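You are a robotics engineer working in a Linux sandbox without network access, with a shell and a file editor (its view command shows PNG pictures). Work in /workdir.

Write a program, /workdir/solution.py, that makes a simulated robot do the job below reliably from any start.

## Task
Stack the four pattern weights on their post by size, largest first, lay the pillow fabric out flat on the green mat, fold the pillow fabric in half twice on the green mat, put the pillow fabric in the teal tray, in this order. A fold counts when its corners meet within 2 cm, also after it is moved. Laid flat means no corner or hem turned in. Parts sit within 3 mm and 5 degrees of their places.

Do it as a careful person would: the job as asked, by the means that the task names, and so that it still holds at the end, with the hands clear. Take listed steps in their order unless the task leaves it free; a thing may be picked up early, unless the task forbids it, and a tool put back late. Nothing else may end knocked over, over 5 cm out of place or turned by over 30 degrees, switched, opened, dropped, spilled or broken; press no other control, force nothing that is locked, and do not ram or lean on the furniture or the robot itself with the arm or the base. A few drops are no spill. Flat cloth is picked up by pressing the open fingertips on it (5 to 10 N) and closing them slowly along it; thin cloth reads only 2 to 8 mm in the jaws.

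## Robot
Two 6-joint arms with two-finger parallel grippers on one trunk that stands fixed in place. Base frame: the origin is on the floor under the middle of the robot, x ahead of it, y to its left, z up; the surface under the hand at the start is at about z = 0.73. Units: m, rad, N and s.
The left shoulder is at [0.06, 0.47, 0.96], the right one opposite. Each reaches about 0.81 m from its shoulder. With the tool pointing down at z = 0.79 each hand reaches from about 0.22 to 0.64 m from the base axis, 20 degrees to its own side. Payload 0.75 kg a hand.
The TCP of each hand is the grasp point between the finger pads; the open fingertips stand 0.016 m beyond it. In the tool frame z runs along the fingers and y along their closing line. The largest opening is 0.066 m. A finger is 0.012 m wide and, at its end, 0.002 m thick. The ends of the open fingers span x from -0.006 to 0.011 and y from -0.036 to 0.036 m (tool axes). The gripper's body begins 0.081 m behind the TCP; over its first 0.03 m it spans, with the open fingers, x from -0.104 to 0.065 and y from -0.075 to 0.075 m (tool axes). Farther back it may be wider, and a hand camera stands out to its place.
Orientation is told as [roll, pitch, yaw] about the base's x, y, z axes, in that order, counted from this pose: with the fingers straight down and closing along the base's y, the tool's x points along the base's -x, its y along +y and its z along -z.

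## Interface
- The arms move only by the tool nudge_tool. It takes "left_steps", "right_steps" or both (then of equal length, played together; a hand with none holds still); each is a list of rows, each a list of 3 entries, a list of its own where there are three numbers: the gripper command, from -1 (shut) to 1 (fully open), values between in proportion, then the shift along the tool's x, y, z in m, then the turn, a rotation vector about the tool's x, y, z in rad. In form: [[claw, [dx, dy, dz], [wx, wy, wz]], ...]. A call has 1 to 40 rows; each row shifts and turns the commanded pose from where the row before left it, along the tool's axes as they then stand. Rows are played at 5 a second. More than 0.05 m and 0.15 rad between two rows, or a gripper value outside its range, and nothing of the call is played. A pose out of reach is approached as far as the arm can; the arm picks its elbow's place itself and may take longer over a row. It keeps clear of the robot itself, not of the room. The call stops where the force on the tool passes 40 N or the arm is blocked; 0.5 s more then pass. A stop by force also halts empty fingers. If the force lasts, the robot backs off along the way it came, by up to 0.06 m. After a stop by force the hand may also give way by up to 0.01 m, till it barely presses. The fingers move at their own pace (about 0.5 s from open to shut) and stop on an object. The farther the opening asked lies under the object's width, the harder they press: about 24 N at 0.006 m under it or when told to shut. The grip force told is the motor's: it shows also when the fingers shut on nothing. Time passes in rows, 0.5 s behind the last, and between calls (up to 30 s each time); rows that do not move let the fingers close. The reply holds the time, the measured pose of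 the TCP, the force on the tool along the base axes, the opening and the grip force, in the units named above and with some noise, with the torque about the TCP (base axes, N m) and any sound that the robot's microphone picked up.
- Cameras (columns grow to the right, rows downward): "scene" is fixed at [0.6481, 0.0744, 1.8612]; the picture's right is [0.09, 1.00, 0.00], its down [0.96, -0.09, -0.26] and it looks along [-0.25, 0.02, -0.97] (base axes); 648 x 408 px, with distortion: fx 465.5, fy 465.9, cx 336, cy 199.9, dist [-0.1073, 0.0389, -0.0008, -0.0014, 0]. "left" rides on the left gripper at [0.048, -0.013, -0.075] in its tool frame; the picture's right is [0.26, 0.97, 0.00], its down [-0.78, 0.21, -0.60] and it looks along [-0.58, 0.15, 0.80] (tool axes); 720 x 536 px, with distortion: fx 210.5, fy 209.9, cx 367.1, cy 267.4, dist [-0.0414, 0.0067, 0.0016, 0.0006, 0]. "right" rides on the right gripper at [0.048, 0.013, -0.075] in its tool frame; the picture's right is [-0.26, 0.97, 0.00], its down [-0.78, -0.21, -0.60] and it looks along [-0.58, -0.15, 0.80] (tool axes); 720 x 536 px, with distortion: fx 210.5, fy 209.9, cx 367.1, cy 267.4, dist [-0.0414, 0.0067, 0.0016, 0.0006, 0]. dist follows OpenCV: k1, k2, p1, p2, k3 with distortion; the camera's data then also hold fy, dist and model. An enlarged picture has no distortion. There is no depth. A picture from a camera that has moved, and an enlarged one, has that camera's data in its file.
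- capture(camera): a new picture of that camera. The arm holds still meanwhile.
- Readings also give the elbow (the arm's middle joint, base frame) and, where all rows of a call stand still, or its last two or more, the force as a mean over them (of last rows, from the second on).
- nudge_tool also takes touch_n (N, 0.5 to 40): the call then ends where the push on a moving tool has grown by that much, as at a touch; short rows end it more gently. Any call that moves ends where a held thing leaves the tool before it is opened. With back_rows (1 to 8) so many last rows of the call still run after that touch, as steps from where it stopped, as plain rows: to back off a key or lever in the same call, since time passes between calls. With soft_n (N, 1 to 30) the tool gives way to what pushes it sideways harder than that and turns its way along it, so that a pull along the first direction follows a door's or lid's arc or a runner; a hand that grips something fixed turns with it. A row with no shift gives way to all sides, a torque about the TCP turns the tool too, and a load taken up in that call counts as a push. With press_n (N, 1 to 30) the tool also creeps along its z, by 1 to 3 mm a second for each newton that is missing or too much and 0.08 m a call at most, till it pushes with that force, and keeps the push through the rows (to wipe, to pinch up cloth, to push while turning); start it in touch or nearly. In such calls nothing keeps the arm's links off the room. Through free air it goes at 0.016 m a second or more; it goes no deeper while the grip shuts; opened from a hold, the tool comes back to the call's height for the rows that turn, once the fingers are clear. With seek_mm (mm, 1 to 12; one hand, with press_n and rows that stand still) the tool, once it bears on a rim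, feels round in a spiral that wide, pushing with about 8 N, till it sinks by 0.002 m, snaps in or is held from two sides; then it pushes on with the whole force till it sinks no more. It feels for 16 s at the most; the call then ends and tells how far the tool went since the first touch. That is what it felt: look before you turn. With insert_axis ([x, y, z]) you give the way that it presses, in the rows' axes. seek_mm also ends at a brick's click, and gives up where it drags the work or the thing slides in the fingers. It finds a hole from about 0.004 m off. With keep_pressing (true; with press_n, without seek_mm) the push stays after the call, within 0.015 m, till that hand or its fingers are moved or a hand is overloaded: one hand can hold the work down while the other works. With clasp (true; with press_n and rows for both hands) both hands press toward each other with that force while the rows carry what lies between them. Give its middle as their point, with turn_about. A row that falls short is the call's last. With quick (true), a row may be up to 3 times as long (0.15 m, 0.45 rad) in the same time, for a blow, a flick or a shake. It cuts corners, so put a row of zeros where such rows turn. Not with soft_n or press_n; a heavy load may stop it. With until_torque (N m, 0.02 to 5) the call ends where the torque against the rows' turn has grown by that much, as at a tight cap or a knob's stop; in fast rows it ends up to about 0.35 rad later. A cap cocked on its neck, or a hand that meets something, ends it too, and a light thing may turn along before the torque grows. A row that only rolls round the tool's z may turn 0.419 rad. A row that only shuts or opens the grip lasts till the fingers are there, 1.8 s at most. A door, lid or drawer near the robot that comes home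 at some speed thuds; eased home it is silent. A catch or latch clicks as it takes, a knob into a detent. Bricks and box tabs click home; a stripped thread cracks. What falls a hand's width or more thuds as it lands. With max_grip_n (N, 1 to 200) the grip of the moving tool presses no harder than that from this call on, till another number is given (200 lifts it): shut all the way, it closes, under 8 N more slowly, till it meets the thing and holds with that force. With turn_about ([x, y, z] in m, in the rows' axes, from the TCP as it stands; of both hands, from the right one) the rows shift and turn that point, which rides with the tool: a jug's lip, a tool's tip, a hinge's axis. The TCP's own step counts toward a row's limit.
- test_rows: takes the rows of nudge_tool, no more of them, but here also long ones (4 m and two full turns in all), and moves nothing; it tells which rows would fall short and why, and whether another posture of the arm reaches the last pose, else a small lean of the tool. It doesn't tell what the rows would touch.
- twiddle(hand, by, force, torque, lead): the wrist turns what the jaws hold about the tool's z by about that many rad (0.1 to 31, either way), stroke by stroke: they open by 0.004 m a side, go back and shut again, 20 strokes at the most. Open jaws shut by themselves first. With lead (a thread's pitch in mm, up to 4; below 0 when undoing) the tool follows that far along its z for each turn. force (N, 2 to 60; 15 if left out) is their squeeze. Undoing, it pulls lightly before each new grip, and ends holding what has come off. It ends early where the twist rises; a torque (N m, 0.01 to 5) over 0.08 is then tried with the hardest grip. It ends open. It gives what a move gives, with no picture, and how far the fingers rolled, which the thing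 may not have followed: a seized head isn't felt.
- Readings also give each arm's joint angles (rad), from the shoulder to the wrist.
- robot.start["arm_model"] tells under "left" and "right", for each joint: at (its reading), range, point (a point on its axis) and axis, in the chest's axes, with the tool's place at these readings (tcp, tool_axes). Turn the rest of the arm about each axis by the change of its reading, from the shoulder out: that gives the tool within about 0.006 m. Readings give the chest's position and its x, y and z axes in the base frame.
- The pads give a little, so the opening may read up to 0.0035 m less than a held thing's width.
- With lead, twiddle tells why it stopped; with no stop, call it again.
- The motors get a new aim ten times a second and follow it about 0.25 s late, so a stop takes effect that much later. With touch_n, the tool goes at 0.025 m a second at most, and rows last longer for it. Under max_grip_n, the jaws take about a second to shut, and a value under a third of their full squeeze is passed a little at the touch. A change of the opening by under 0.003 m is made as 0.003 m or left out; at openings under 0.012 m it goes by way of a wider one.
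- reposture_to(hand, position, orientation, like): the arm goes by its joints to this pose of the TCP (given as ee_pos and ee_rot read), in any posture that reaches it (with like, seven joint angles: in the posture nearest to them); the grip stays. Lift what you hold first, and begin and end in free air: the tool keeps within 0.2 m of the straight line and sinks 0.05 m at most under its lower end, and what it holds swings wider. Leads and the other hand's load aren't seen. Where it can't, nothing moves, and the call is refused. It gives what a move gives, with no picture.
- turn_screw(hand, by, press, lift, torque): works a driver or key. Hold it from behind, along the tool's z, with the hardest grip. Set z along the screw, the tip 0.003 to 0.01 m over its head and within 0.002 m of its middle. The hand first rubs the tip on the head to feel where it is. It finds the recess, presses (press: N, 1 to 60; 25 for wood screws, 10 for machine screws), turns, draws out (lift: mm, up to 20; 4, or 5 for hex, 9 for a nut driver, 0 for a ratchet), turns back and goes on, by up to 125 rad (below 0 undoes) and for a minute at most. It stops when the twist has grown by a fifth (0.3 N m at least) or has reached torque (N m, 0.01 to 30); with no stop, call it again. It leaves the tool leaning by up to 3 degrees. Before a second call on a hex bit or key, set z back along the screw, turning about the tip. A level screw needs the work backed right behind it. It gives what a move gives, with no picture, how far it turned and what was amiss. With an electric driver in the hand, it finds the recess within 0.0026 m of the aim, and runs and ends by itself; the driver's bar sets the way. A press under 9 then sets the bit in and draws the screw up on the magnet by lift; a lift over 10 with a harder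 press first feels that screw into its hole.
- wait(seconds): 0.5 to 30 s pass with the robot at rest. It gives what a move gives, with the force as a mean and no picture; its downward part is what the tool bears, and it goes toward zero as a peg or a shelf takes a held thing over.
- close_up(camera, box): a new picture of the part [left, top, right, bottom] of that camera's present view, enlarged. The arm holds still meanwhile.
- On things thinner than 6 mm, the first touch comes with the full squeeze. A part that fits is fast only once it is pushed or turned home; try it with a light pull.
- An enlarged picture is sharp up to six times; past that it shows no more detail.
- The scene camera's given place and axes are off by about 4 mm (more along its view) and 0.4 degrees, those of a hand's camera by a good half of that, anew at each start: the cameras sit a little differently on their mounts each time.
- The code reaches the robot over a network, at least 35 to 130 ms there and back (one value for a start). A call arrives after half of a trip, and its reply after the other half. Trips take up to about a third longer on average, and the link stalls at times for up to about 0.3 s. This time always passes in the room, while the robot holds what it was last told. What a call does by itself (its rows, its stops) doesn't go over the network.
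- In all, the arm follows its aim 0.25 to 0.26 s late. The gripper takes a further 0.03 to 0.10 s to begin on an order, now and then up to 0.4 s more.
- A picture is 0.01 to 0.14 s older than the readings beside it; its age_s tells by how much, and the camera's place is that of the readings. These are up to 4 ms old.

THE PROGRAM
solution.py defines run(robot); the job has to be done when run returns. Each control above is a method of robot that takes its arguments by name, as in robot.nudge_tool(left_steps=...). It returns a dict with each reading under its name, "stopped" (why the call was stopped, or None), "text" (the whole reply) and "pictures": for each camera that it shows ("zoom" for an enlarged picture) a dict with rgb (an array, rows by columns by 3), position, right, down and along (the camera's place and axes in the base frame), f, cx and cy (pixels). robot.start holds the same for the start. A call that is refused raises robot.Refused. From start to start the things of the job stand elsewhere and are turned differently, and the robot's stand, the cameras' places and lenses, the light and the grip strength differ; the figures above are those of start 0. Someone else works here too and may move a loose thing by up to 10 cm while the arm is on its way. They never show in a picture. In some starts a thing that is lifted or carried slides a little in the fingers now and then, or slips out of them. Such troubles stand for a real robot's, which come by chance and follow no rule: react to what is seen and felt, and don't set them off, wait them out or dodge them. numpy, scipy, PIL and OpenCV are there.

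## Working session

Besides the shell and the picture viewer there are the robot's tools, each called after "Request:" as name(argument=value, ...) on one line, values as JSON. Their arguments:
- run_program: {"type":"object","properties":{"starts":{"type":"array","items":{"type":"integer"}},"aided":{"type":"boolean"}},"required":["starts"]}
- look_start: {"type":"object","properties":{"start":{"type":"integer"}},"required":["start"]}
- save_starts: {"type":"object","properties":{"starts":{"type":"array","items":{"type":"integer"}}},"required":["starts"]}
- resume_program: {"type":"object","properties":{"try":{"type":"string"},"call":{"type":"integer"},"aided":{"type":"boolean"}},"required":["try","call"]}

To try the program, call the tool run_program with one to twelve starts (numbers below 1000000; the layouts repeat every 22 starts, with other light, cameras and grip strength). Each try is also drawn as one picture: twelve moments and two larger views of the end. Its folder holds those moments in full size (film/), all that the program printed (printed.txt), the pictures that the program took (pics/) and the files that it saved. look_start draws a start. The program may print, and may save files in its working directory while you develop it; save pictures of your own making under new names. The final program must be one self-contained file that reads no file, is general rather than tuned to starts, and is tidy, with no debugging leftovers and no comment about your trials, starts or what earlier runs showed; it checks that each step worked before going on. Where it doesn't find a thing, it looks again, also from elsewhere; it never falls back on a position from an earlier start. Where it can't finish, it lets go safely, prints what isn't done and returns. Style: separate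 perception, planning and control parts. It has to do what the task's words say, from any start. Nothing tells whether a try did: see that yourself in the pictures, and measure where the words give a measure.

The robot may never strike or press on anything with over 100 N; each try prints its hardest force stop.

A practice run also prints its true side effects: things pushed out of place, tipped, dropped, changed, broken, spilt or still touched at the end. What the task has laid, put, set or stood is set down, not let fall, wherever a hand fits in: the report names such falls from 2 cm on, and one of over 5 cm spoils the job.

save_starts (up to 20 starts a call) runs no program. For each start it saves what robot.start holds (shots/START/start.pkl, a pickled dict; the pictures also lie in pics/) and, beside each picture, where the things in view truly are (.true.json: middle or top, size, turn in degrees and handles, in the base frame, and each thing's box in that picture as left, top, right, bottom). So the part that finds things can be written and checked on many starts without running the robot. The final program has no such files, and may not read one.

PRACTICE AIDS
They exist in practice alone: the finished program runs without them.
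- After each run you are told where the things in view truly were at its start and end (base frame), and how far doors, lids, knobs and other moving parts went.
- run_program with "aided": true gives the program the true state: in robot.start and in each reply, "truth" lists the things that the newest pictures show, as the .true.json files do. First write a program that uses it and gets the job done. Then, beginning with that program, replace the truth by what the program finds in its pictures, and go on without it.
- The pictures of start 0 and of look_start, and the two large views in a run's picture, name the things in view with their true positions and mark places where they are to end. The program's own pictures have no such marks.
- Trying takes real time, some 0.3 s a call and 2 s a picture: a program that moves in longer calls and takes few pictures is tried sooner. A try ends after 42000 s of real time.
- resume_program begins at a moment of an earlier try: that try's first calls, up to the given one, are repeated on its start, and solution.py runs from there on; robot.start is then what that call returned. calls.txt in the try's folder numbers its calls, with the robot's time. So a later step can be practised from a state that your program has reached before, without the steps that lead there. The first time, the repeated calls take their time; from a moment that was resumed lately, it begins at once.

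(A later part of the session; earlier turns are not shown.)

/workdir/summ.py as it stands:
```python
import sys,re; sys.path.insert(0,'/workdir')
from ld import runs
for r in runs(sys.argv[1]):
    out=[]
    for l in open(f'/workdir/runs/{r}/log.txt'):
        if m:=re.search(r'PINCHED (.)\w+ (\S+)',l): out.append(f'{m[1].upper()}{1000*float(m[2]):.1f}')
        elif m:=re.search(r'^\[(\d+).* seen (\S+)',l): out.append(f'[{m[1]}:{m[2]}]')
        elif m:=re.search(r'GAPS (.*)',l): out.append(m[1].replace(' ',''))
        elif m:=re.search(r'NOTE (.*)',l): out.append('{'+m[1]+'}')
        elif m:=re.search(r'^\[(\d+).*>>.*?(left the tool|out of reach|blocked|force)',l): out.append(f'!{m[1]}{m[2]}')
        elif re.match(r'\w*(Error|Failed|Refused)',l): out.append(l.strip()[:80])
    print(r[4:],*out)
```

```bash
cd /workdir && cat src/75_* src/80_* dev.py
```

```text
def look_at_fabric(rig, table):
    """The fabric's silhouette, from an enlarged picture of wherever it lies."""
    for _ in range(3):
        extent = fabric_extent(rig.scene_view())
        if extent is not None:
            top = TopView(rig.scene_view(above(extent.grown(0.05).corners)), extent.middle,
                          length(extent.size) / 2 + 0.05, 0.001, table.floor_at(extent.middle) + 0.003)
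            for patch in fabric_patches(top):
                fab(); log('   seen', round(top.area(patch), 4), Silhouette(top, patch).box)  #dev
                return Silhouette(top, patch)
    raise Mishap("the fabric is not to be seen")


def take_tip(rig, table, hand, tip, bite, later):
    """Pinch a tip of the fabric after a close look at it; its middle line is to run in another direction later.

    Tells the angle from that line to the way that the hand faces."""
    arm, swing = rig.arms[hand], wrapped(bearing(later) - bearing(tip.inward))
    pose, cost = plan_bite(arm, table, tip, bite, swing)
    if cost > 10:
        raise Mishap("a tip of the fabric is out of reach")
    if not travel(rig, {hand: pose}, bite.opening):
        raise Mishap("a hand was stopped on its way")
    if not table.vessel_at(tip.place):
        closer, cost = plan_bite(arm, table, tip_near(rig.hand_view(hand), tip) or tip, bite, swing)
        log('closer', (1000 * (closer.point - pose.point)).round(), round(cost, 2))  #dev
        pose = closer if cost < 10 else pose
    pinch(rig, hand, pose)
    return bearing(facing_of(pose)) - bearing(tip.inward)


def span_of(rig):
    return float(length(rig.goal("left").point - rig.goal("right").point))


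def hang_from(rig, hand, place):
    """Lift the fabric clear of everything by one hand, and bring it over a place."""
    arm, start = rig.arms[hand], rig.goal(hand)
    rig.move({hand: [reaching(arm, np.maximum(start.point, above(start.point, 0.15)), facing_of(start)),
                     reaching(arm, above(arm.within(start.point, 0.58), 0.56)),
                     reaching(arm, above(arm.within(place, 0.7), 0.55))]}, speed=0.24, rest=2)


def trail(rig, hand, stations):
    """Trail the fabric from the other hand's side across the mat; stations tell the way gone and the height."""
    hang_from(rig, hand, np.array([0.42, -0.15 * SIDE[hand]]))
    first = rig.goal(hand).point[:2]
    rig.move({hand: [reaching(rig.arms[hand], above(first + (0.0, SIDE[hand] * way), height)) for way, height in stations]})


def set_down(rig, table):
    """Lay whatever fabric the hands hold on the mat, and let go of it."""
    hands = [hand for hand in HANDS if rig.jaws[hand] <= FABRIC_GRIP]
    if len(hands) == 2:
        stations = [held_across(table.mat, -0.05, np.clip(span_of(rig), 0.22, 0.34), height) for height in (0.2, 0.02)]
        rig.move(plan_carry(rig.arms, table, {hand: facing_of(rig.goal(hand)) for hand in HANDS}, stations))
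    elif hands:
        park(rig, [OTHER[hands[0]]])
        trail(rig, hands[0], [(0.0, 0.42), (0.3, 0.1), (0.32, 0.02)])
    if hands:
        let_go(rig, hands, 0.05)


def hold_out(rig, table, spot, skews, way, stations):
    """Carry the held edge of the fabric through stations, as it is to be laid down going ahead (1) or back (-1)."""
    ahead, across = spot.axes.T
    facings = {hand: heading(bearing(-way * ahead - SIDE[hand] * across) + skews[hand]) for hand in HANDS}
    carry(rig, table, facings, [held_across(spot, *station) for station in stations])
    fab(); log('NOTE', round(span_of(rig), 2))  #dev


def take_short_hem(rig, table, spot, hand, tip):
    """From a heap, get both ends of a short hem into the hands.

    What trails behind hanging fabric is a corner; held by that and the old grip, the fabric shows the next corners.
    Tells the skew of each grip, and which hand took hold last."""
    ahead, across = np.eye(2)
    skews = {hand: take_tip(rig, table, hand, tip, HEAP_BITE, tip.inward)}
    trail(rig, hand, [(0.0, 0.51), (0.15, 0.43), (0.44, 0.18)])
    seen = look_at_fabric(rig, table)
    for _ in range(3):
        held, hand = rig.goal(hand).point, OTHER[hand]
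        tip = farthest_tip(seen, held)
        if seen.depth(held) < -0.2 or not 0.24 < length(above(tip.place) - held) < length(FABRIC_SIZE):
            raise Mishap("the fabric does not trail from the hand")
        skews[hand] = take_tip(rig, table, hand, tip, TIP_BITE, -SIDE[hand] * across)
        span = np.clip(length(above(tip.place) - held) - 0.005, 0.25, 0.38)
        # The fabric is laid out toward the side of the hand that lets go, for that hand to reach the next corner.
        lane = Rectangle(np.array([0.325, np.clip(-0.06 * SIDE[hand], *(spot.middle[1] + np.array([-0.07, 0.07])))]), None, 0.0)
        hold_out(rig, table, lane, skews, 0, [(0.12, span - 0.03, 0.2), (0.14, span, 0.36)]
                 + [(short, span, height) for short, height in landing(0.26, 0.04)])
        let_go(rig, [OTHER[hand]], 0.04)
        park(rig, [OTHER[hand]])
        seen = look_at_fabric(rig, table)
        log('NOTE', held_corners(rig))  #dev
        corner = next_corner(rig.arms[OTHER[hand]], table, seen, rig.goal(hand).point[:2])
        if corner and seen.depth(rig.goal(hand).point) > -0.15:
            hand = OTHER[hand]
            skews[hand] = take_tip(rig, table, hand, corner, hem_bite(hand, -1), ahead - SIDE[hand] * across)
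            return skews, hand
    raise Mishap("the fabric shows no corner")


def unfurl(rig, table, spot, hand, tip):
    """Open a heap out: hung by a short hem it falls open, and by a long one it can be laid on its spot."""
    ahead, across = np.eye(2)
    skews, keeper = take_short_hem(rig, table, spot, hand, tip)
    mover, span = OTHER[keeper], FABRIC_SIZE[0] - 0.07
    lane = Rectangle(np.array([0.3, 0.05 * SIDE[mover]]), None, 0.0)
    carry(rig, table, {hand: facing_of(rig.goal(hand)) for hand in HANDS},
          [{hand: above(rig.goal(hand).point, 0.12) for hand in HANDS}])
    hold_out(rig, table, lane, skews, 1, [(way, span, height) for way, height in (
        (0.08, 0.46), (0.0, 0.46), (0.0, 0.425), (0.12, 0.33), (0.31, 0.14))])
    carry(rig, table, {mover: facing_of(rig.goal(mover))}, [{mover: above(rig.goal(mover).point, 0.05)}])
    let_go(rig, [mover], 0.04)
    park(rig, [mover])
    corner = look_at_fabric(rig, table).tip_toward(SIDE[keeper] * 0.6 * across - ahead)
    log('NOTE', held_corners(rig), round(length(above(corner.place) - rig.goal(keeper).point), 2))  #dev
    if abs(length(above(corner.place) - rig.goal(keeper).point) + 0.09 - FABRIC_SIZE[1]) > 0.08:
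        raise Mishap("the fabric has not fallen open")
    skews[mover] = take_tip(rig, table, mover, corner, hem_bite(mover, -1), ahead - SIDE[mover] * across)
    lay_out(rig, table, spot, skews, -1)


def lay_out(rig, table, spot, skews, way):
    """Hang the fabric up by the long hem in the hands, and lay it on its spot going ahead (1) or back (-1)."""
    carry(rig, table, {hand: facing_of(rig.goal(hand)) for hand in HANDS},
          [{hand: above(rig.goal(hand).point, 0.14) for hand in HANDS}])
    hold_out(rig, table, spot, skews, way, [(0.0, HEM_SPAN - 0.005, 0.37)]
             + [(way * (0.14 - short), HEM_SPAN, height) for short, height in landing(0.3, 0.006)])
    unpinch(rig, HANDS)


def take_hem(rig, table, spot, seen, way):
    """Take the far (1) or the near (-1) hem by both its ends; tells the skew of each grip."""
    ahead, across = spot.axes.T
    skews = {}
    for hand, corner in seen.hem(way).items():
        skews[hand] = take_tip(rig, table, hand, corner, hem_bite(hand, way), -way * ahead - SIDE[hand] * across)
        if len(skews) == 1:
            slack = rig.goal(hand)
            rig.move({hand: Pose(slack.point - 0.03 * SIDE[hand] * np.r_[across, 0], slack.axes)})
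    return skews


def spread_out(rig, table, tried):
    """Get the fabric to lie flat on the mat, from whatever state it is in; tells its silhouette."""
    way = 1
    for _ in range(8):
        park(rig)
        survey(rig, table)
        seen, spot = look_at_fabric(rig, table), plan_spot(table)
        gaps(); log('NOTE', [round(np.degrees(seen.bluntness(c))) for c in seen.corners()], round(1000 * seen.deepest_dent()), round(1000 * table.mat.depth(seen.rim).min()))  #dev
        if seen.is_flat() and table.mat.depth(seen.rim).min() > -0.003:
            return seen
        if seen.area > 0.09 and max(seen.sides()[1::2]) > 0.36:
            way = min((-1, 1), key=lambda option: seen.disorder(option) + 0.05 * (option == way))
            log('NOTE relay', way)  #dev
            lay_out(rig, table, spot, take_hem(rig, table, spot, seen, way), way)
        else:
            hand, tip = plan_heap_grip(rig.arms, table, seen, tried)
            tried.append(tip.place)
            unfurl(rig, table, spot, hand, tip)
    raise Mishap("the fabric does not lie flat")


def scoop_near_hem(rig, table, seen, inset=0.04, bite=0.028):
    """Take the near hem by both its ends; tells the poses of the grips."""
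    right, _, _, left = (corner.place for corner in seen.corners())
    along = unit(left - right)
    grips = {}
    for hand, corner in (("right", right), ("left", left)):
        grips[hand] = scoop(rig, table, hand, seen.nearest(corner - SIDE[hand] * inset * along), -leftward(along), bite)
    return grips


def sight_corner(rig, hand, near, outward):
    """Find a corner of the part that lies on the mat, while a hand holds the rest up."""
    for look in (lambda: rig.hand_view(hand), rig.scene_view):
        place = corner_near(look(), near, outward)
        log('corner', near, place, None if place is None or not Spy.truth else (1000 * min(TC() - place, key=length)).round())  #dev
        if place is not None:
            return place
    raise Mishap("a corner is not where it should be")


def lay_over(rig, table, facings, ends, way, reach):
    """Bring a raised hem down on the layer below, and leave it there."""
    carry(rig, table, facings, [{hand: above(end - short * way, height) for hand, end in ends.items()}
                                for short, height in ((0.47 * reach, 0.62 * reach), (0.015, 0.034), (0.0, 0.015))], 0.12)
    where(rig); cg(); [rig.hand_view(h) for h in ends]  #dev
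    brush_off(rig, list(ends), 0.03 * way)


def fold_lengthwise(rig, table, seen):
    """Lay the near hem on the far one. The fabric is first drawn toward the robot, into easy reach."""
    bite = 0.028
    reach = FABRIC_SIZE[0] / 2 - bite
    ahead, across = seen.box.axes.T
    grips = scoop_near_hem(rig, table, seen, bite=bite)
    facings = {hand: facing_of(grip) for hand, grip in grips.items()}
    insets = {hand: (grips[hand].point[:2] - corner.place) @ across for hand, corner in zip(("right", "left"), seen.corners()[::3])}
    crease = {hand: grip.point[:2] - ahead * (table.mat.local(grip.point)[0] + MAT_SIZE[0] / 2 - 0.042)
              for hand, grip in grips.items()}
    carry(rig, table, facings, [{hand: above(crease[hand], reach + extra) for hand in HANDS} for extra in (0.055, 0.015)],
          0.15, rest=1)
    ends = {}
    for hand in HANDS:
        near = crease[hand] + FABRIC_SIZE[0] / 2 * ahead - insets[hand] * across
        ends[hand] = sight_corner(rig, hand, near, ahead + SIDE[hand] * across) + insets[hand] * across - bite * ahead
    KEEP['before'] = TC()  #dev
    lay_over(rig, table, facings, ends, ahead, reach)


def fold_across(rig, table, seen, inset=0.05):
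    """Lay one end of the folded strip on the other; tells the direction from the new crease to the open edge."""
    bite = 0.034
    reach = FABRIC_SIZE[1] / 2 - bite
    ahead, across = seen.box.axes.T
    corners = dict(zip(("right", "left"), seen.corners()[1:3]))
    hems = {hand: seen.nearest(corners[hand].place - inset * ahead) for hand in HANDS}
    hand = min(HANDS, key=lambda option: plan_scoop(rig.arms[option], table, hems[option], -SIDE[option] * across, bite)[1] + (option != PREFER))
    way = -SIDE[hand] * across
    grip = scoop(rig, table, hand, hems[hand], way, bite)
    facings, inset = {hand: facing_of(grip)}, (corners[hand].place - grip.point[:2]) @ ahead
    crease = grip.point[:2] - way * np.clip(0.173 - SIDE[hand] * grip.point[1], -0.1, 0.03)
    carry(rig, table, facings, [{hand: above(crease, reach + extra)} for extra in (0.055, 0.015)], 0.15, rest=1)
    near = crease + FABRIC_SIZE[1] / 2 * way + inset * ahead
    corner = sight_corner(rig, hand, near, way + ahead)
    other = sight_corner(rig, hand, near - FABRIC_SIZE[0] / 2 * ahead, way - ahead)
    KEEP['before'] = TC()  #dev
    swing = bearing(corner - other) - bearing(ahead)
    way, facings = heading(bearing(way) + swing), {hand: heading(bearing(facings[hand]) + swing)}
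    log('NOTE', hand, f'inset {inset:.3f} swing {swing:.2f}')  #dev
    lay_over(rig, table, facings, {hand: corner + inset * unit(other - corner) - bite * way}, way, reach)
    return way


def put_in_tray(rig, table, seen, open_side, inset=0.06):
    """Carry the packet by its open edge, so that no layer hangs loose, and lay it in the tray."""
    bite = 0.036
    ahead, across = seen.box.axes.T
    side = np.sign(open_side @ across)
    corner = seen.tip_toward(ahead + side * across).place
    grip = scoop(rig, table, "left", seen.nearest(corner - inset * ahead), -side * across, bite)
    tray = table.vessels["teal tray"].outline
    way = side * tray.axes[:, 1]
    end = tray.place(((grip.point[:2] - seen.middle) @ ahead, side * 0.08))
    drop = FABRIC_SIZE[1] / 2 - bite
    carry(rig, table, {"left": facing_of(grip)}, [{"left": above(grip.point[:2] - 0.06 * side * across, drop + 0.09)}], 0.15)
    cg(); rig.hand_view('left')  #dev
    facings = {"left": heading(bearing(facing_of(grip)) + tray.yaw - seen.box.yaw)}
    carry(rig, table, facings, [{"left": above(end - (drop + 0.005) * way, drop + 0.09)}], 0.15, rest=3)
    carry(rig, table, facings, [{"left": above(end - short * way, height)} for short, height in (
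        (drop + 0.005, drop + 0.015), (0.75 * drop, 0.82 * drop), (0.02, 0.042), (0.0, 0.02))], 0.1)
    cg(); rig.hand_view('left'); where(rig, 'left')  #dev
    brush_off(rig, ["left"], 0.015 * way)




# ---------------------------------------------------------------- development hooks
import pickle, time, base64, zlib, traceback
np.set_printoptions(precision=4, suppress=True, linewidth=220)
_LOG = open('log.txt', 'w'); _VIEWS = []; _T0 = time.time()
def log(*a): print(f'[{Spy.n} {Spy.t:.0f}s {time.time()-_T0:.0f}r]', *a, file=_LOG, flush=True)
class Spy:
    n = 0; t = 0.; truth = {}; rig = None; states = {}
    def __init__(s, robot): s._r = robot; s.start = robot.start; s.Refused = robot.Refused; Spy.truth = {t['name']: t for t in robot.start.get('truth', [])}
    def __getattr__(s, name):
        def call(**kw):
            Spy.n += 1
            r = getattr(s._r, name)(**kw); Spy.t = r.get('t', Spy.t)
            Spy.truth.update({t['name']: t for t in r.get('truth', [])})
            extra = [l for l in r['text'].split('\n') if not l.startswith(('t:', 'left_', 'right_', 'chest', 'left joints', 'right joints', 'taken', 'stops so far')) and 'of its own' not in l]
            if extra: log('   >>', name, extra)
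            if Spy.rig is not None:
                d = {k: v for k, v in Spy.rig.__dict__.items() if k in ('command', 'aim', 'lead', 'jaws', 'reading', 'adrift')}
                if 't' in r: d['reading'] = r
                d['reading'] = {k: v for k, v in d['reading'].items() if k not in ('pictures', 'truth', 'text', 'arm_model')}
                d['command'] = {h: tuple(p) for h, p in d['command'].items()}
                Spy.states[Spy.n] = pickle.dumps(d)
            return r
        return call
def _spy_view(name):
    plain = getattr(Rig, name)
    def f(self, *a, **k):
        v = plain(self, *a, **k)
        _VIEWS.append(dict(n=Spy.n, kind=name, hand=a[0] if a and isinstance(a[0], str) else None, pose=tuple(v.pose), focal=v.focal, centre=v.centre, distortion=v.distortion,
                           png=cv2.imencode('.png', v.rgb)[1], tips={h: tuple(self.tip(h)) for h in HANDS}, opening={h: self.opening(h) for h in HANDS}, truth=dict(Spy.truth)))
        return v
    setattr(Rig, name, f)
_spy_view('hand_view'); _spy_view('scene_view')
_plain_init = Rig.__init__
def _init(self, robot): _plain_init(self, robot); Spy.rig = self
Rig.__init__ = _init
def where(rig, *hands):
    for h in hands or HANDS:
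        t, g = rig.tip(h), rig.goal(h)
        log('  ', h, t.point, 'err', (1000 * (t.point - g.point)).round(1), np.degrees(turn_vector(t.axes @ g.axes.T)).round(1), 'F', rig.reading[h + '_wrist_force'], 'o', rig.opening(h), 'q', rig.angles(h).round(2))
def fab():
    f = Spy.truth.get('pillow fabric')
    if f: log('   fabric', f['own_corners'], 'open', f['lies_open'], 'top', f['top_z'], {k: v for k, v in f.items() if k not in ('name', 'corners', 'own_corners', 'lies_open', 'top_z', 'centre')}); return np.array(f['own_corners'])
def off_truth(name, p):
    name = {0.058: 'large', 0.05: 'medium', 0.042: 'small', 0.034: 'tiny'}[name] + ' pattern weight' if not isinstance(name, str) else {'basket': 'remnant basket', 'weight tray': 'pattern weight tray'}.get(name, name)
    if name in Spy.truth and 'off' in KEEP: return 'off', (1000 * (p - KEEP['off'][:2] - Spy.truth[name]['centre'][:2])).round(1).tolist(), Spy.truth[name]['centre'][2]
KEEP = {}
def restore(robot):
    D = pickle.loads(zlib.decompress(base64.b64decode(STATE)))
    key = lambda r: np.r_[r['t'], r['left_ee_pos'], r['right_ee_pos']]
    d = min(D, key=lambda d: np.abs(key(pickle.loads(d['state'])['reading']) - key(robot.start)).sum()); Spy.which = D.index(d) if 0 else [x is d for x in D].index(True)
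    log('resumed', d['name'], d['n'], key(pickle.loads(d['state'])['reading']) - key(robot.start))
    real = robot.start; robot.start = d['start']
    for p in robot.start['pictures'].values(): p['rgb'] = np.zeros(p['rgb'], np.uint8)
    rig = Rig(robot); rig.__dict__.update(pickle.loads(d['state'])); rig.command = {h: Pose(*p) for h, p in rig.command.items()}
    for h in HANDS: rig.arms[h].errors = d['errors'][h]
    rig.scene.pose = Pose(*d['scene']); Spy.n = d['n']; KEEP.update(d['keep'])
    return rig, Rectangle(*KEEP['mat'])
def run(robot):
    spy = Spy(robot)
    try: main(spy)
    except BaseException: log(traceback.format_exc()); print(traceback.format_exc()[-600:])
    rig = Spy.rig; st = dict(spy.start); st['pictures'] = {c: {**p, 'rgb': p['rgb'].shape} for c, p in st['pictures'].items()}
    pickle.dump(dict(start=st, states=Spy.states, errors={h: rig.arms[h].errors for h in HANDS}, scene=tuple(rig.scene.pose), keep=KEEP), open('state.pkl', 'wb'))
    pickle.dump(_VIEWS, open('views.pkl', 'wb')); log('end')
FOCALS=[465,328,323,335,377,316,358,452,301,287,336,358,420,373,321,294,409,330,454,510,494,323]
def variant(rig, starts):
    return int(np.argmin([abs(FOCALS[s] + 0.5 - rig.scene.focal[0]) for s in starts]))
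def true_obstacles():
    out = []; off = KEEP['off'][:2]
    for name, size, h in (('teal tray', None, 0.04), ('remnant basket', None, 0.06), ('pattern weight tray', None, 0.012), ('weight post', 0.088, 0.012), ('weight post', 0.05, 0.084)):
        t = Spy.truth.get(name)
        if t: out.append(Obstacle(Rectangle.around(Rectangle(np.array(t['centre'][:2]) + off, np.array([size, size] if size else t['size'][:2]), 0 if size else np.radians(t['yaw'])).corners), h))
        else: log('no truth of', name)
    return out
def gaps():
    if not Spy.truth: return
    C = np.array(Spy.truth['pillow fabric']['own_corners']); D = 1000 * length(C[:, None] - C[None]); log('   GAPS', [int(D[a, b]) for a, b in ((0, 1), (1, 2), (2, 3), (3, 0), (0, 2), (1, 3))])

def held_corners(rig):
    if not Spy.truth: return ''
    C=np.array(Spy.truth['pillow fabric']['own_corners'])+KEEP['off']
    return ' '.join(f"{h[0]}{np.argmin(d)}:{1000*d.min():.0f}" for h in HANDS for d in [length(C-rig.tip(h).point)])
def TC(): return np.array(Spy.truth['pillow fabric']['own_corners'])[:,:2]+KEEP['off'][:2]
def cg(tag=''):
    if not Spy.truth: return
    C=np.array(Spy.truth['pillow fabric']['own_corners']); C=1000*(C-[0,0,.73]); D=length(C[:,None]-C[None])
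    if D.max()>200: k=1+np.argmin(D[0,1:]); a,b=[i for i in (1,2,3) if i!=k]; out=[np.r_[(C[j]-C[i])[:2],C[j,2]].round().astype(int).tolist() for p in sorted([(0,k),(a,b)],key=lambda p:C[p[0],1]) for i,j in [sorted(p,key=lambda i:C[i,2])]]
    else: C=C[np.argsort(C[:,2])]; out=[int(D.max())]+(C-[*C[0,:2],0])[1:].round().astype(int).tolist()
    log('NOTE',tag+str(out).replace(' ',''))
```

```bash
cd /workdir && python3 summ.py '026*' | cut -c1-420; cat tmp/t3.py pick.py tmp/st.py ld.py mk.py
```

```text
start0 [39:0.0309] {1 0.0 2.9} L4.9 !48out of reach {hang [[-22,39,-215],[8,90,-63],[-57,85,-243],[-62,-8,-297]]} R1.7 {ask 0.0 chord 0.274} {wide [[-18,173,-171],[31,303,-38],[-85,341,-197],[0,-4,-13]]} [72:0.047] {l2:372 r3:14 0.395 true 3 90} L2.2 !83left the tool {0.36} {long [[-59,-12,-252],[-10,389,-279],[-11,352,-4],[-5,0,-13]]} {0.37} [99:0.1302] [439,308,409,278,530,499] {False 116}
start1 [39:0.0374] {1 -0.02 0.7} L7.5 {hang [[62,-15,-203],[26,76,-48],[-32,86,-248],[-61,-13,-312]]} R1.7 {ask 0.0 chord 0.289} !60out of reach !63out of reach {MISHAP a hand was stopped on its way} !66out of reach [74:0.0304] {1 -0.02 0.3} L2.0 {hang [[29,-17,-385],[17,44,-54],[24,0,-156],[-9,20,-403]]} R0.0 {ask 0.0 chord 0.387} {wide [[12,389,-390],[5,422,-66],[2,388,-171],[-18,400,-398]]} [104:0.0396] {l3:297 r1
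start2 [39:0.0354] {-1 0.02 0.4} L3.1 !47out of reach {hang [[31,-10,-253],[25,-19,-346],[-49,23,-286],[-12,-48,-116]]} R1.7 {ask 0.0 chord 0.329} {wide [[45,234,-259],[0,-19,7],[-43,135,-204],[13,176,-7]]} [71:0.0376] {l0:439 r1:20 0.224 true 2 93} {MISHAP not long} [80:0.0457] {1 0.02 0.0} L3.4 {hang [[24,-39,-170],[34,-41,-340],[28,-21,-304],[-26,-39,-30]]} R2.0 {ask 0.0 chord 0.326} {wide [[18,119,-38],[-1,-12,-6
start3 [39:0.0334] {1 0.0 2.4} L4.3 {hang [[61,65,-87],[31,41,-118],[2,29,-285],[-49,8,-315]]} R1.8 {ask 0.0 chord 0.293} {wide [[74,223,-113],[27,328,-104],[1,278,-252],[-1,-18,-1]]} [69:0.0417] {l2:408 r3:20 0.309 true 2 91} {MISHAP not long} [78:0.0691] {1 0.0 0.0} L2.2 {hang [[4,-30,-408],[-26,-3,-49],[29,49,-200],[15,-48,-463]]} R1.3 {ask 0.0 chord 0.445} {wide [[-47,123,-270],[-40,442,-47],[-10,333,-201],[1,-16
start4 [39:0.0369] {1 0.0 1.8} L4.7 {hang [[69,24,-160],[42,21,-103],[-11,6,-276],[-50,67,-306]]} R1.8 {ask 0.0008 chord 0.285} {wide [[29,193,-159],[14,303,-95],[-57,315,-254],[-1,-20,-7]]} [70:0.0555] {l2:367 r3:22 0.387 true 3 92} L2.5 {0.36} {long [[-57,-25,-246],[-3,392,-264],[-58,367,-12],[-15,-14,-4]]} {0.37} [96:0.1284] [429,310,421,239,490,519] {False 125}
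start5 [39:0.0353] {-1 -0.02 0.1} L3.2 {hang [[10,11,-316],[27,78,-259],[-18,-7,-149],[30,-90,-170]]} R1.4 {ask 0.0008 chord 0.307} {wide [[1,-16,18],[-25,154,-207],[-33,271,-145],[48,131,-140]]} [70:0.0409] {l1:450 r0:24 0.247 true 2 97} {MISHAP not long} [79:0.051] {1 -0.02 0.0} !83left the tool L2.5 {hang [[62,-17,-344],[-75,0,-160],[63,-13,-109],[17,-72,-297]]} R1.4 {ask 0.0008 chord 0.331} {wide [[2,-21,0],[-42,
start7 [39:0.0357] {1 0.0 1.8} L4.2 !48out of reach {hang [[-57,-82,-90],[27,80,-107],[-35,79,-273],[-57,8,-312]]} !52out of reach !55out of reach !58out of reach R1.7 {ask 0.0008 chord 0.297} !66out of reach !69out of reach {MISHAP a hand was stopped on its way} [78:0.0378] {1 0.0 0.0} L4.6 !87out of reach {hang [[17,34,-37],[64,-28,-123],[71,-27,-108],[80,-48,-240]]} !91out of reach !94out of reach !97out of reach 
start8 [39:0.036] {1 0.02 1.3} L3.9 {hang [[83,-43,-85],[16,-58,-223],[-63,42,-351],[-28,-10,-218]]} R1.6 {ask 0.0008 chord 0.334} {wide [[64,264,-90],[62,214,-169],[1,-16,6],[-12,132,17]]} [71:0.039] {l3:584 r2:19 0.173 true 72 130} {MISHAP not long} [80:0.0487] {1 0.02 0.0} L0.7 {hang [[1,198,-546],[39,-84,-546],[23,-233,-541],[54,105,-506]]} !91out of reach !94force !97force R0.7 {ask 0.0008 chord 0.613} {wide [[-
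start10 [39:0.0337] {-1 0.0 0.0} !46left the tool L2.1 {hang [[37,-103,-252],[28,20,-323],[-45,-23,-235],[-12,-73,-118]]} R1.8 {ask 0.0014 chord 0.31} {wide [[12,283,-284],[-1,-17,11],[-41,154,-188],[34,258,-150]]} [74:0.0524] {l0:377 r1:21 0.353 true 3 90} L2.3 {0.37} {long [[-26,354,-8],[-5,-9,12],[135,22,-215],[-12,378,-254]]} {0.37} [96:0.1334] [415,307,427,296,530,506] {False 116}
start13 [39:0.0365] {1 -0.02 2.5} L4.0 !48out of reach {hang [[-18,2,-205],[-17,14,-71],[-86,-45,-196],[59,-24,-290]]} !52out of reach !55out of reach !58out of reach R1.6 {ask 0.0014 chord 0.28} !66out of reach !69out of reach {MISHAP a hand was stopped on its way} [78:0.0435] {1 -0.02 0.0} L4.3 !88out of reach {hang [[-20,62,-355],[-4,11,7],[5,-14,-101],[61,-35,-347]]} !92out of reach !95out of reach R1.6 {ask 0.00
start16 [39:0.0359] {1 0.02 1.6} !44left the tool L1.8 !50out of reach {hang [[-45,-71,-126],[-16,77,-243],[38,31,-410],[71,17,-332]]} !54out of reach !57out of reach !60out of reach R1.6 {ask 0.0014 chord 0.4} !68out of reach {wide [[44,343,-154],[-5,237,-181],[0,-9,-8],[18,70,-33]]} [80:0.0314] {l1:484 r2:12 0.26 true 2 101} {MISHAP not long} [89:0.0497] {1 0.02 0.1} L4.3 !97out of reach {hang [[0,-13,7],[-15,10,-2
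start18 [39:0.0343] {-1 0.0 0.0} !43left the tool L2.2 {hang [[4,-18,-335],[-13,78,-268],[-12,-34,-186],[36,-26,-223]]} R1.9 {ask 0.0014 chord 0.314} {wide [[0,-19,-1],[18,306,-271],[9,305,-185],[56,126,-141]]} [72:0.0372] {l1:387 r0:19 0.379 true 4 100} L2.2 {0.36} {long [[-13,-12,2],[-12,366,-16],[36,426,-259],[-1,-6,-256]]} {0.37} [96:0.1302] [423,309,439,288,540,508] {False 122}
import sys; sys.path.insert(0,'/workdir')
from ld import *
# t3.py NNN cols width start:first-last ...  (zoom top views only)
ims=[];lab=[]; w=int(sys.argv[3]); reach=float(os.environ.get('R',0.3))
for a in sys.argv[4:]:
    s,rg=a.split(':'); a,b=map(int,rg.split('-')); r=f'{sys.argv[1]}_start{s}'; mat=Rectangle(*state(r)['keep']['mat'])
    for v in views(r):
        if v.kind=='scene_view' and v.focal[0]>560 and a<=v.n<=b:
            t=TopView(v,mat.middle,reach,2*reach/w); im=t.rgb.copy(); f=v.truth.get('pillow fabric')
            if f:
                off=mat.middle-v.truth['green mat']['top'][:2]
                for k,c in enumerate(f['own_corners']):
                    c=np.array(c)+np.r_[off,0]; p=hit_level(v.pose.point,(c-v.pose.point)[None])[0]
                    q=tuple(int(x) for x in ((p-t.origin)/t.step)[::-1]); cv2.circle(im,q,3,(0,0,255),-1); cv2.putText(im,f'{k}:{1000*(c[2]-.73):.0f}',(q[0]+4,q[1]),0,0.45,(0,255,255),1,cv2.LINE_AA)
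            ims.append(im[int(w*.1):int(w*.9)]); lab.append(f'{s}:{v.n}')
sheet(ims,int(sys.argv[2]),labels=lab)
import sys; sys.path.insert(0,'/workdir')
from ld import *
def pick(run,items,cols,w,reach=0.27):
    ims=[];lab=[]
    for it in items:
        s,ns=it.split(':'); r=f'{run}_start{s}'; V=views(r); mat=Rectangle(*state(r)['keep']['mat'])
        for n in ns.split(','):
            a,b=(n.split('-')*2)[:2] if '-' not in n else n.split('-')
            for v in V:
                if int(a)<=v.n<=int(b):
                    if v.kind=='scene_view':
                        f=v.truth.get('pillow fabric')
                        t=TopView(v,f['centre'] if f else mat.middle,reach,reach/320); im=t.rgb.copy()
                        if f:
                            off=mat.middle-v.truth['green mat']['top'][:2]
                            for k,c in enumerate(f['own_corners']):
                                c=np.array(c)+np.r_[off,0]; p=hit_level(v.pose.point,(c-v.pose.point)[None])[0]
                                q=tuple(int(x) for x in ((p-t.origin)/t.step)[::-1]); cv2.circle(im,q,3,(0,0,255),-1); cv2.putText(im,str(k),(q[0]+5,q[1]),0,0.7,(0,255,255),2)
                        im=im[60:-60]
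                    else: im=v.rgb[8:528,40:680]
                    ims.append(im); lab.append(f'{s}:{v.n} {v.hand or ""}')
    sheet(ims,cols,w,labels=lab)
if __name__=='__main__': pick(sys.argv[1],sys.argv[3:],int(sys.argv[2]),1920//int(sys.argv[2]),float(os.environ.get('R',0.27)))
import sys; sys.path.insert(0,'/workdir')
from ld import *
for arg in sys.argv[1:]:
    r,h,a,b=arg.split(':'); S=state(r)['states']; h={'l':'left','r':'right'}[h]; print(r,h)
    for n in range(int(a),int(b)+1):
        d=pickle.loads(S[n]); R=d['reading']; print(n,R['t'],R[h+'_ee_pos'],R[h+'_ee_rot'],'q',R[h+'_joint angles'],'F',R[h+'_wrist_force'],'aim',d['aim'][h].round(2),'cmd',d['command'][h][0].round(3),d['adrift'] or '')
import os; os.environ['OMP_NUM_THREADS']='1'
import pickle, glob, json, sys, time
from core import *
from PIL import Image
np.set_printoptions(precision=4,suppress=True,linewidth=220)
def views(run):
    out=[]
    for d in pickle.load(open(f'/workdir/runs/{run}/views.pkl','rb')):
        v=View.__new__(View); v.__dict__.update(d); v.rgb=cv2.imdecode(d['png'],1); v.pose=Pose(*d['pose']); v.tips={h:Pose(*p) for h,p in d['tips'].items()}; v.run=run; out.append(v)
    return out
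def state(run): return pickle.load(open(f'/workdir/runs/{run}/state.pkl','rb'))
def runs(pat): return sorted([os.path.basename(r) for r in glob.glob('/workdir/runs/'+pat) if os.path.exists(r+'/views.pkl')],key=lambda r:(r.split('_')[0],int(r.split('start')[1].split('_')[0])))
def start(i): return pickle.load(open(f'/workdir/shots/{i}/start.pkl','rb'))
def sheet(ims,cols,w=None,out='/workdir/tmp/a.png',labels=None):
    ims=[np.uint8(i*255) if i.dtype==bool else i for i in ims]
    ims=[np.ascontiguousarray(np.dstack([i]*3) if i.ndim==2 else i) for i in ims]
    if w: ims=[cv2.resize(i,(w,int(i.shape[0]*w/i.shape[1])),interpolation=cv2.INTER_AREA if w<i.shape[1] else cv2.INTER_CUBIC) for i in ims]
    H=max(i.shape[0] for i in ims); W=max(i.shape[1] for i in ims); M=np.zeros((H*((len(ims)+cols-1)//cols),W*cols,3),np.uint8)
    for k,i in enumerate(ims):
        i=i.copy()
        if labels:
            for c,t in (((0,0,0),3),((255,255,0),1)): cv2.putText(i,str(labels[k]),(3,14),0,0.45,c,t,cv2.LINE_AA)
        M[H*(k//cols):H*(k//cols)+i.shape[0],W*(k%cols):W*(k%cols)+i.shape[1]]=i
    Image.fromarray(M).save(out)
def truth(i):
    T=json.load(open(glob.glob(f'/workdir/shots/{i}/pics/*scene*true.json')[0])); T=[v for v in T.values() if isinstance(v,list)][0]
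    return {t['name']:t for t in T}
def rig0(i):
    class R: pass
    r=R(); r.start=start(i); return Rig(r)
#!/usr/bin/env python3
"""mk.py [experiment.py [run call]] : build solution.py"""
import sys, glob, pickle, base64, zlib, re
src=''.join(open(f).read() for f in sorted(glob.glob('/workdir/src/*.py')))
open('/workdir/core.py','w').write(src+'\ndef log(*a): pass\ndef off_truth(*a): pass\n')
if len(sys.argv)==1:
    out=''.join(l for l in src.splitlines(True) if not l.rstrip().endswith('#dev')).rstrip()+'\n'
else:
    out=src.replace('def run(robot)','def real_run(robot)')+open('/workdir/dev.py').read()+''.join(open(f).read() for f in sys.argv[1].split(','))
    if len(sys.argv)>2:
        D=[]
        for arg in sys.argv[2:]:
            r,n=arg.split(':'); d=pickle.load(open(f'/workdir/runs/{r}/state.pkl','rb')); n=int(n)
            d['state']=d.pop('states')[n]; d['n']=n; d['name']=r; D.append(d)
        out+='\nSTATE=%r\n'%base64.b64encode(zlib.compress(pickle.dumps(D)))
open('/workdir/solution.py','w').write(out); compile(out,'solution.py','exec')
```

```bash
cd /workdir && python3 tmp/t3.py 026 4 480 0:60-100 4:60-100 10:60-100 18:60-100 2:60-75 3:60-75 5:60-75 16:70-82; python3 tmp/st.py 026_start7:r:44:56 026_start0:r:44:52 026_start1:r:56:64 026_start4:r:44:52 | cut -c1-250; grep -h "out of reach" runs/026_start7/log.txt | head -4 | cut -c1-600
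```

```text
026_start7 right
44 49.0 [0.1689, -0.2275, 1.0186] [-0.014, 0.007, 1.203] q [1.161, -0.291, 0.0, 2.016, -0.016, 1.424, -0.04] F [0.5, 1.8, -0.6] aim [ 1.16 -0.29  2.02 -0.01  1.41 -0.05] cmd [ 0.168 -0.228  1.021] 
45 50.0 [0.1689, -0.2275, 1.0187] [-0.014, 0.007, 1.203] q [1.161, -0.291, 0.0, 2.016, -0.016, 1.424, -0.04] F [0.4, 1.4, 0.8] aim [ 1.16 -0.29  2.02 -0.01  1.41 -0.05] cmd [ 0.168 -0.228  1.021] 
46 50.0 [0.1689, -0.2275, 1.0187] [-0.014, 0.007, 1.203] q [1.161, -0.291, 0.0, 2.016, -0.016, 1.424, -0.04] F [0.4, 1.4, 0.8] aim [ 1.16 -0.29  2.02 -0.01  1.41 -0.05] cmd [ 0.168 -0.228  1.021] 
47 56.5 [0.1688, -0.2277, 1.0188] [-0.014, 0.007, 1.201] q [1.161, -0.293, 0.0, 2.018, -0.016, 1.424, -0.04] F [0.3, 1.1, 0.2] aim [ 1.16 -0.29  2.02 -0.01  1.41 -0.05] cmd [ 0.168 -0.228  1.021] 
48 59.2 [0.2758, -0.1703, 1.029] [-0.11, -1.058, 1.093] q [0.93, -0.445, 0.0, 2.463, 0.456, 0.072, -0.534] F [1.2, 0.4, 2.0] aim [ 0.87 -0.26  2.54 -0.14 -0.53  0.1 ] cmd [ 0.31  -0.151  1.034] 
49 59.2 [0.2758, -0.1703, 1.029] [-0.11, -1.058, 1.093] q [0.93, -0.445, 0.0, 2.463, 0.456, 0.072, -0.534] F [1.2, 0.4, 2.0] aim [ 0.93 -0.44  2.46  0.5   0.07 -0.58] cmd [ 0.276 -0.169  1.036] {'left', 'right'}
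50 60.3 [0.2757, -0.1702, 1.029] [-0.104, -1.059, 1.087] q [0.929, -0.445, 0.0, 2.464, 0.504, 0.07, -0.581] F [1.1, 0.1, 2.3] aim [ 0.93 -0.44  2.46  0.5   0.07 -0.58] cmd [ 0.276 -0.169  1.036] {'left', 'right'}
51 61.2 [0.276, -0.1707, 1.0282] [-0.11, -1.056, 1.091] q [0.929, -0.445, 0.0, 2.464, 0.463, 0.07, -0.543] F [0.5, 2.1, 0.1] aim [ 0.93 -0.44  2.46  0.5   0.07 -0.58] cmd [ 0.276 -0.169  1.036] {'right'}
52 62.1 [0.2748, -0.167, 1.0294] [-0.117, -1.075, 1.098] q [0.942, -0.438, 0.0, 2.47, 0.538, 0.038, -0.611] F [1.8, -0.3, 2.3] aim [ 1.11  0.41  2.48 -0.07 -1.14  0.02] cmd [ 0.248 -0.06   0.89 ] 
53 62.1 [0.2748, -0.167, 1.0294] [-0.117, -1.075, 1.098] q [0.942, -0.438, 0.0, 2.47, 0.538, 0.038, -0.611] F [1.8, -0.3, 2.3] aim [ 0.94 -0.44  2.47  0.52  0.04 -0.59] cmd [ 0.275 -0.166  1.037] {'left', 'right'}
54 63.2 [0.2748, -0.1672, 1.0286] [-0.117, -1.072, 1.1] q [0.942, -0.438, 0.0, 2.47, 0.539, 0.04, -0.614] F [0.5, 2.3, -1.3] aim [ 0.94 -0.44  2.47  0.52  0.04 -0.59] cmd [ 0.275 -0.166  1.037] {'left', 'right'}
55 64.0 [0.2763, -0.167, 1.0308] [-0.119, -1.086, 1.092] q [0.944, -0.438, 0.0, 2.47, 0.546, 0.026, -0.616] F [0.8, -1.1, 1.5] aim [ 0.84  0.14  2.47 -0.09 -0.86  0.04] cmd [ 0.355 -0.125  0.959] {'left'}
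56 64.0 [0.2763, -0.167, 1.0308] [-0.119, -1.086, 1.092] q [0.944, -0.438, 0.0, 2.47, 0.546, 0.026, -0.616] F [0.8, -1.1, 1.5] aim [ 0.94 -0.44  2.47  0.54  0.02 -0.61] cmd [ 0.277 -0.166  1.038] {'left', 'right'}
026_start0 right
44 45.5 [0.1648, -0.2246, 1.0163] [0.002, 0.035, 1.232] q [1.168, -0.269, 0.0, 2.004, 0.0, 1.443, -0.066] F [1.2, 1.0, 0.8] aim [ 1.17 -0.26  2.    0.    1.44 -0.07] cmd [ 0.164 -0.225  1.021] 
45 46.5 [0.1648, -0.2247, 1.0163] [0.002, 0.035, 1.232] q [1.168, -0.269, 0.0, 2.004, 0.0, 1.443, -0.066] F [0.2, 1.6, -0.9] aim [ 1.17 -0.26  2.    0.    1.44 -0.07] cmd [ 0.164 -0.225  1.021] 
46 46.5 [0.1648, -0.2247, 1.0163] [0.002, 0.035, 1.232] q [1.168, -0.269, 0.0, 2.004, 0.0, 1.443, -0.066] F [0.2, 1.6, -0.9] aim [ 1.17 -0.26  2.    0.    1.44 -0.07] cmd [ 0.164 -0.225  1.021] 
47 53.4 [0.1646, -0.225, 1.0163] [0.002, 0.036, 1.232] q [1.168, -0.269, 0.0, 2.004, 0.0, 1.443, -0.066] F [1.4, 1.4, -0.7] aim [ 1.17 -0.26  2.    0.    1.44 -0.07] cmd [ 0.164 -0.225  1.021] 
48 56.2 [0.2795, -0.1644, 1.0259] [-0.136, -1.059, 1.112] q [0.941, -0.414, 0.0, 2.454, 0.323, 0.038, -0.407] F [0.2, 0.0, 1.4] aim [ 0.89 -0.24  2.52 -0.07 -0.5   0.02] cmd [ 0.314 -0.148  1.03 ] 
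49 56.2 [0.2795, -0.1644, 1.0259] [-0.136, -1.059, 1.112] q [0.941, -0.414, 0.0, 2.454, 0.323, 0.038, -0.407] F [0.2, 0.0, 1.4] aim [ 0.94 -0.41  2.45  0.36  0.04 -0.45] cmd [ 0.28  -0.163  1.033] {'right', 'left'}
50 57.1 [0.2796, -0.1645, 1.0255] [-0.136, -1.061, 1.11] q [0.941, -0.412, 0.0, 2.456, 0.33, 0.037, -0.412] F [0.6, -0.5, 1.6] aim [ 0.94 -0.41  2.45  0.36  0.04 -0.45] cmd [ 0.28  -0.163  1.033] {'right', 'left'}
51 57.9 [0.2796, -0.165, 1.0249] [-0.129, -1.058, 1.102] q [0.941, -0.412, 0.0, 2.456, 0.339, 0.038, -0.419] F [1.1, 1.9, -0.6] aim [ 0.94 -0.41  2.45  0.36  0.04 -0.45] cmd [ 0.28  -0.163  1.033] {'right'}
52 61.0 [0.246, -0.0782, 0.8777] [-0.204, -1.354, 1.355] q [1.114, 0.403, 0.0, 2.517, -0.035, -1.136, -0.038] F [-1.3, -2.6, 3.3] aim [ 1.11  0.4   2.52 -0.04 -1.14 -0.03] cmd [ 0.248 -0.074  0.884] 
026_start1 right
56 67.1 [0.3643, 0.0203, 0.9138] [-0.031, -1.367, 1.056] q [1.011, 0.511, 0.0, 1.976, -0.021, -0.71, 0.005] F [-2.9, -3.4, 1.0] aim [ 1.01  0.51  1.98 -0.01 -0.71 -0.  ] cmd [0.368 0.023 0.922] 
57 67.1 [0.3643, 0.0203, 0.9138] [-0.031, -1.367, 1.056] q [1.011, 0.511, 0.0, 1.976, -0.021, -0.71, 0.005] F [-2.9, -3.4, 1.0] aim [ 1.01  0.51  1.98 -0.01 -0.71 -0.  ] cmd [0.368 0.023 0.922] 
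58 69.3 [0.3652, 0.02, 0.9124] [-0.014, -1.359, 1.033] q [1.011, 0.513, 0.0, 1.972, -0.012, -0.703, 0.003] F [-1.6, -2.0, 0.0] aim [ 1.01  0.51  1.98 -0.01 -0.71 -0.  ] cmd [0.368 0.023 0.922] 
59 69.3 [0.3652, 0.02, 0.9124] [-0.014, -1.359, 1.033] q [1.011, 0.513, 0.0, 1.972, -0.012, -0.703, 0.003] F [-1.6, -2.0, 0.0] aim [ 1.01  0.51  1.98 -0.01 -0.71 -0.  ] cmd [0.368 0.023 0.922] 
60 71.2 [0.3842, -0.0407, 0.9517] [0.028, -0.986, 0.899] q [0.92, 0.237, 0.0, 1.96, -0.279, -0.044, 0.29] F [1.5, 0.8, -2.9] aim [ 0.55  0.3   0.91  0.41  1.71 -0.95] cmd [ 0.418 -0.162  1.161] 
61 72.1 [0.3842, -0.0405, 0.952] [0.03, -0.986, 0.899] q [0.92, 0.237, 0.0, 1.96, -0.309, -0.044, 0.318] F [0.9, -0.2, -3.8] aim [ 0.92  0.24  1.96 -0.25 -0.04  0.26] cmd [ 0.386 -0.039  0.96 ] {'left', 'right'}
62 73.1 [0.3839, -0.0406, 0.9517] [0.021, -0.984, 0.911] q [0.92, 0.237, 0.0, 1.96, -0.312, -0.04, 0.316] F [-0.3, -0.6, 0.1] aim [ 0.92  0.24  1.96 -0.25 -0.04  0.26] cmd [ 0.386 -0.039  0.96 ] {'right'}
63 74.0 [0.3834, -0.0407, 0.9509] [0.023, -0.983, 0.906] q [0.92, 0.237, 0.0, 1.96, -0.319, -0.038, 0.326] F [0.1, 1.2, -1.5] aim [ 0.76 -0.05  1.38  0.29  1.57 -0.8 ] cmd [ 0.299 -0.166  1.152] 
64 75.0 [0.3833, -0.0407, 0.9507] [0.024, -0.981, 0.906] q [0.92, 0.236, 0.0, 1.96, -0.34, -0.038, 0.347] F [1.1, 1.5, -1.1] aim [ 0.92  0.24  1.96 -0.25 -0.04  0.26] cmd [ 0.385 -0.039  0.96 ] {'left', 'right'}
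026_start4 right
44 47.4 [0.1625, -0.2217, 1.0189] [-0.042, 0.049, 1.257] q [1.211, -0.255, 0.0, 1.984, -0.044, 1.461, -0.04] F [1.9, 2.9, -0.1] aim [ 1.21 -0.24  1.99 -0.04  1.44 -0.04] cmd [ 0.162 -0.22   1.02 ] 
45 48.4 [0.1625, -0.2218, 1.019] [-0.042, 0.049, 1.257] q [1.211, -0.257, 0.0, 1.984, -0.044, 1.461, -0.04] F [0.8, 0.7, 0.1] aim [ 1.21 -0.24  1.99 -0.04  1.44 -0.04] cmd [ 0.162 -0.22   1.02 ] 
46 48.4 [0.1625, -0.2218, 1.019] [-0.042, 0.049, 1.257] q [1.211, -0.257, 0.0, 1.984, -0.044, 1.461, -0.04] F [0.8, 0.7, 0.1] aim [ 1.21 -0.24  1.99 -0.04  1.44 -0.04] cmd [ 0.162 -0.22   1.02 ] 
47 55.2 [0.1624, -0.2219, 1.0191] [-0.042, 0.049, 1.257] q [1.213, -0.257, 0.0, 1.984, -0.044, 1.461, -0.04] F [0.7, 1.0, -0.1] aim [ 1.21 -0.24  1.99 -0.04  1.44 -0.04] cmd [ 0.162 -0.22   1.02 ] 
48 58.7 [0.2979, -0.1343, 1.0262] [-0.334, -1.335, 1.306] q [0.946, -0.232, 0.0, 2.512, -0.035, -0.487, -0.052] F [0.4, 0.1, 2.3] aim [ 0.94 -0.23  2.51 -0.04 -0.5  -0.05] cmd [ 0.3   -0.135  1.027] 
49 58.7 [0.2979, -0.1343, 1.0262] [-0.334, -1.335, 1.306] q [0.946, -0.232, 0.0, 2.512, -0.035, -0.487, -0.052] F [0.4, 0.1, 2.3] aim [ 0.94 -0.23  2.51 -0.04 -0.5  -0.05] cmd [ 0.3   -0.135  1.027] 
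50 61.2 [0.2393, 0.0046, 0.8737] [-0.283, -1.34, 1.524] q [1.196, 0.503, 0.0, 2.243, -0.045, -0.953, -0.047] F [-0.4, -3.6, 1.8] aim [ 1.19  0.5   2.25 -0.04 -0.96 -0.05] cmd [0.239 0.008 0.88 ] 
51 61.2 [0.2393, 0.0046, 0.8737] [-0.283, -1.34, 1.524] q [1.196, 0.503, 0.0, 2.243, -0.045, -0.953, -0.047] F [-0.4, -3.6, 1.8] aim [ 1.19  0.5   2.25 -0.04 -0.96 -0.05] cmd [0.239 0.008 0.88 ] 
52 63.0 [0.3597, -0.0633, 0.8855] [-0.291, -1.341, 1.259] q [0.922, 0.459, 0.0, 2.257, -0.047, -0.923, -0.049] F [-0.1, -1.1, -5.4] aim [ 0.93  0.45  2.26 -0.04 -0.93 -0.05] cmd [ 0.363 -0.059  0.903] 
[48 59s 181r]    >> nudge_tool ["right hand out of reach, approached as far as the arm can: row 10 (row 10: the arm can't take that pose from this posture; short by 0.01 m and 0.087 rad)"]
[52 62s 194r]    >> nudge_tool ["right hand out of reach, approached as far as the arm can: row 1 (row 1: the arm can't take that pose from this posture; short by 0.03 m and 0.035 rad)"]
[55 64s 205r]    >> nudge_tool ["right hand out of reach, approached as far as the arm can: row 1 (row 1: the arm can't take that pose from this posture; short by 0.039 m and 0.087 rad)"]
[58 66s 218r]    >> nudge_tool ["right hand out of reach, approached as far as the arm can: row 1 (row 1: the arm can't take that pose from this posture; short by 0.024 m and 0.052 rad)"]
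```

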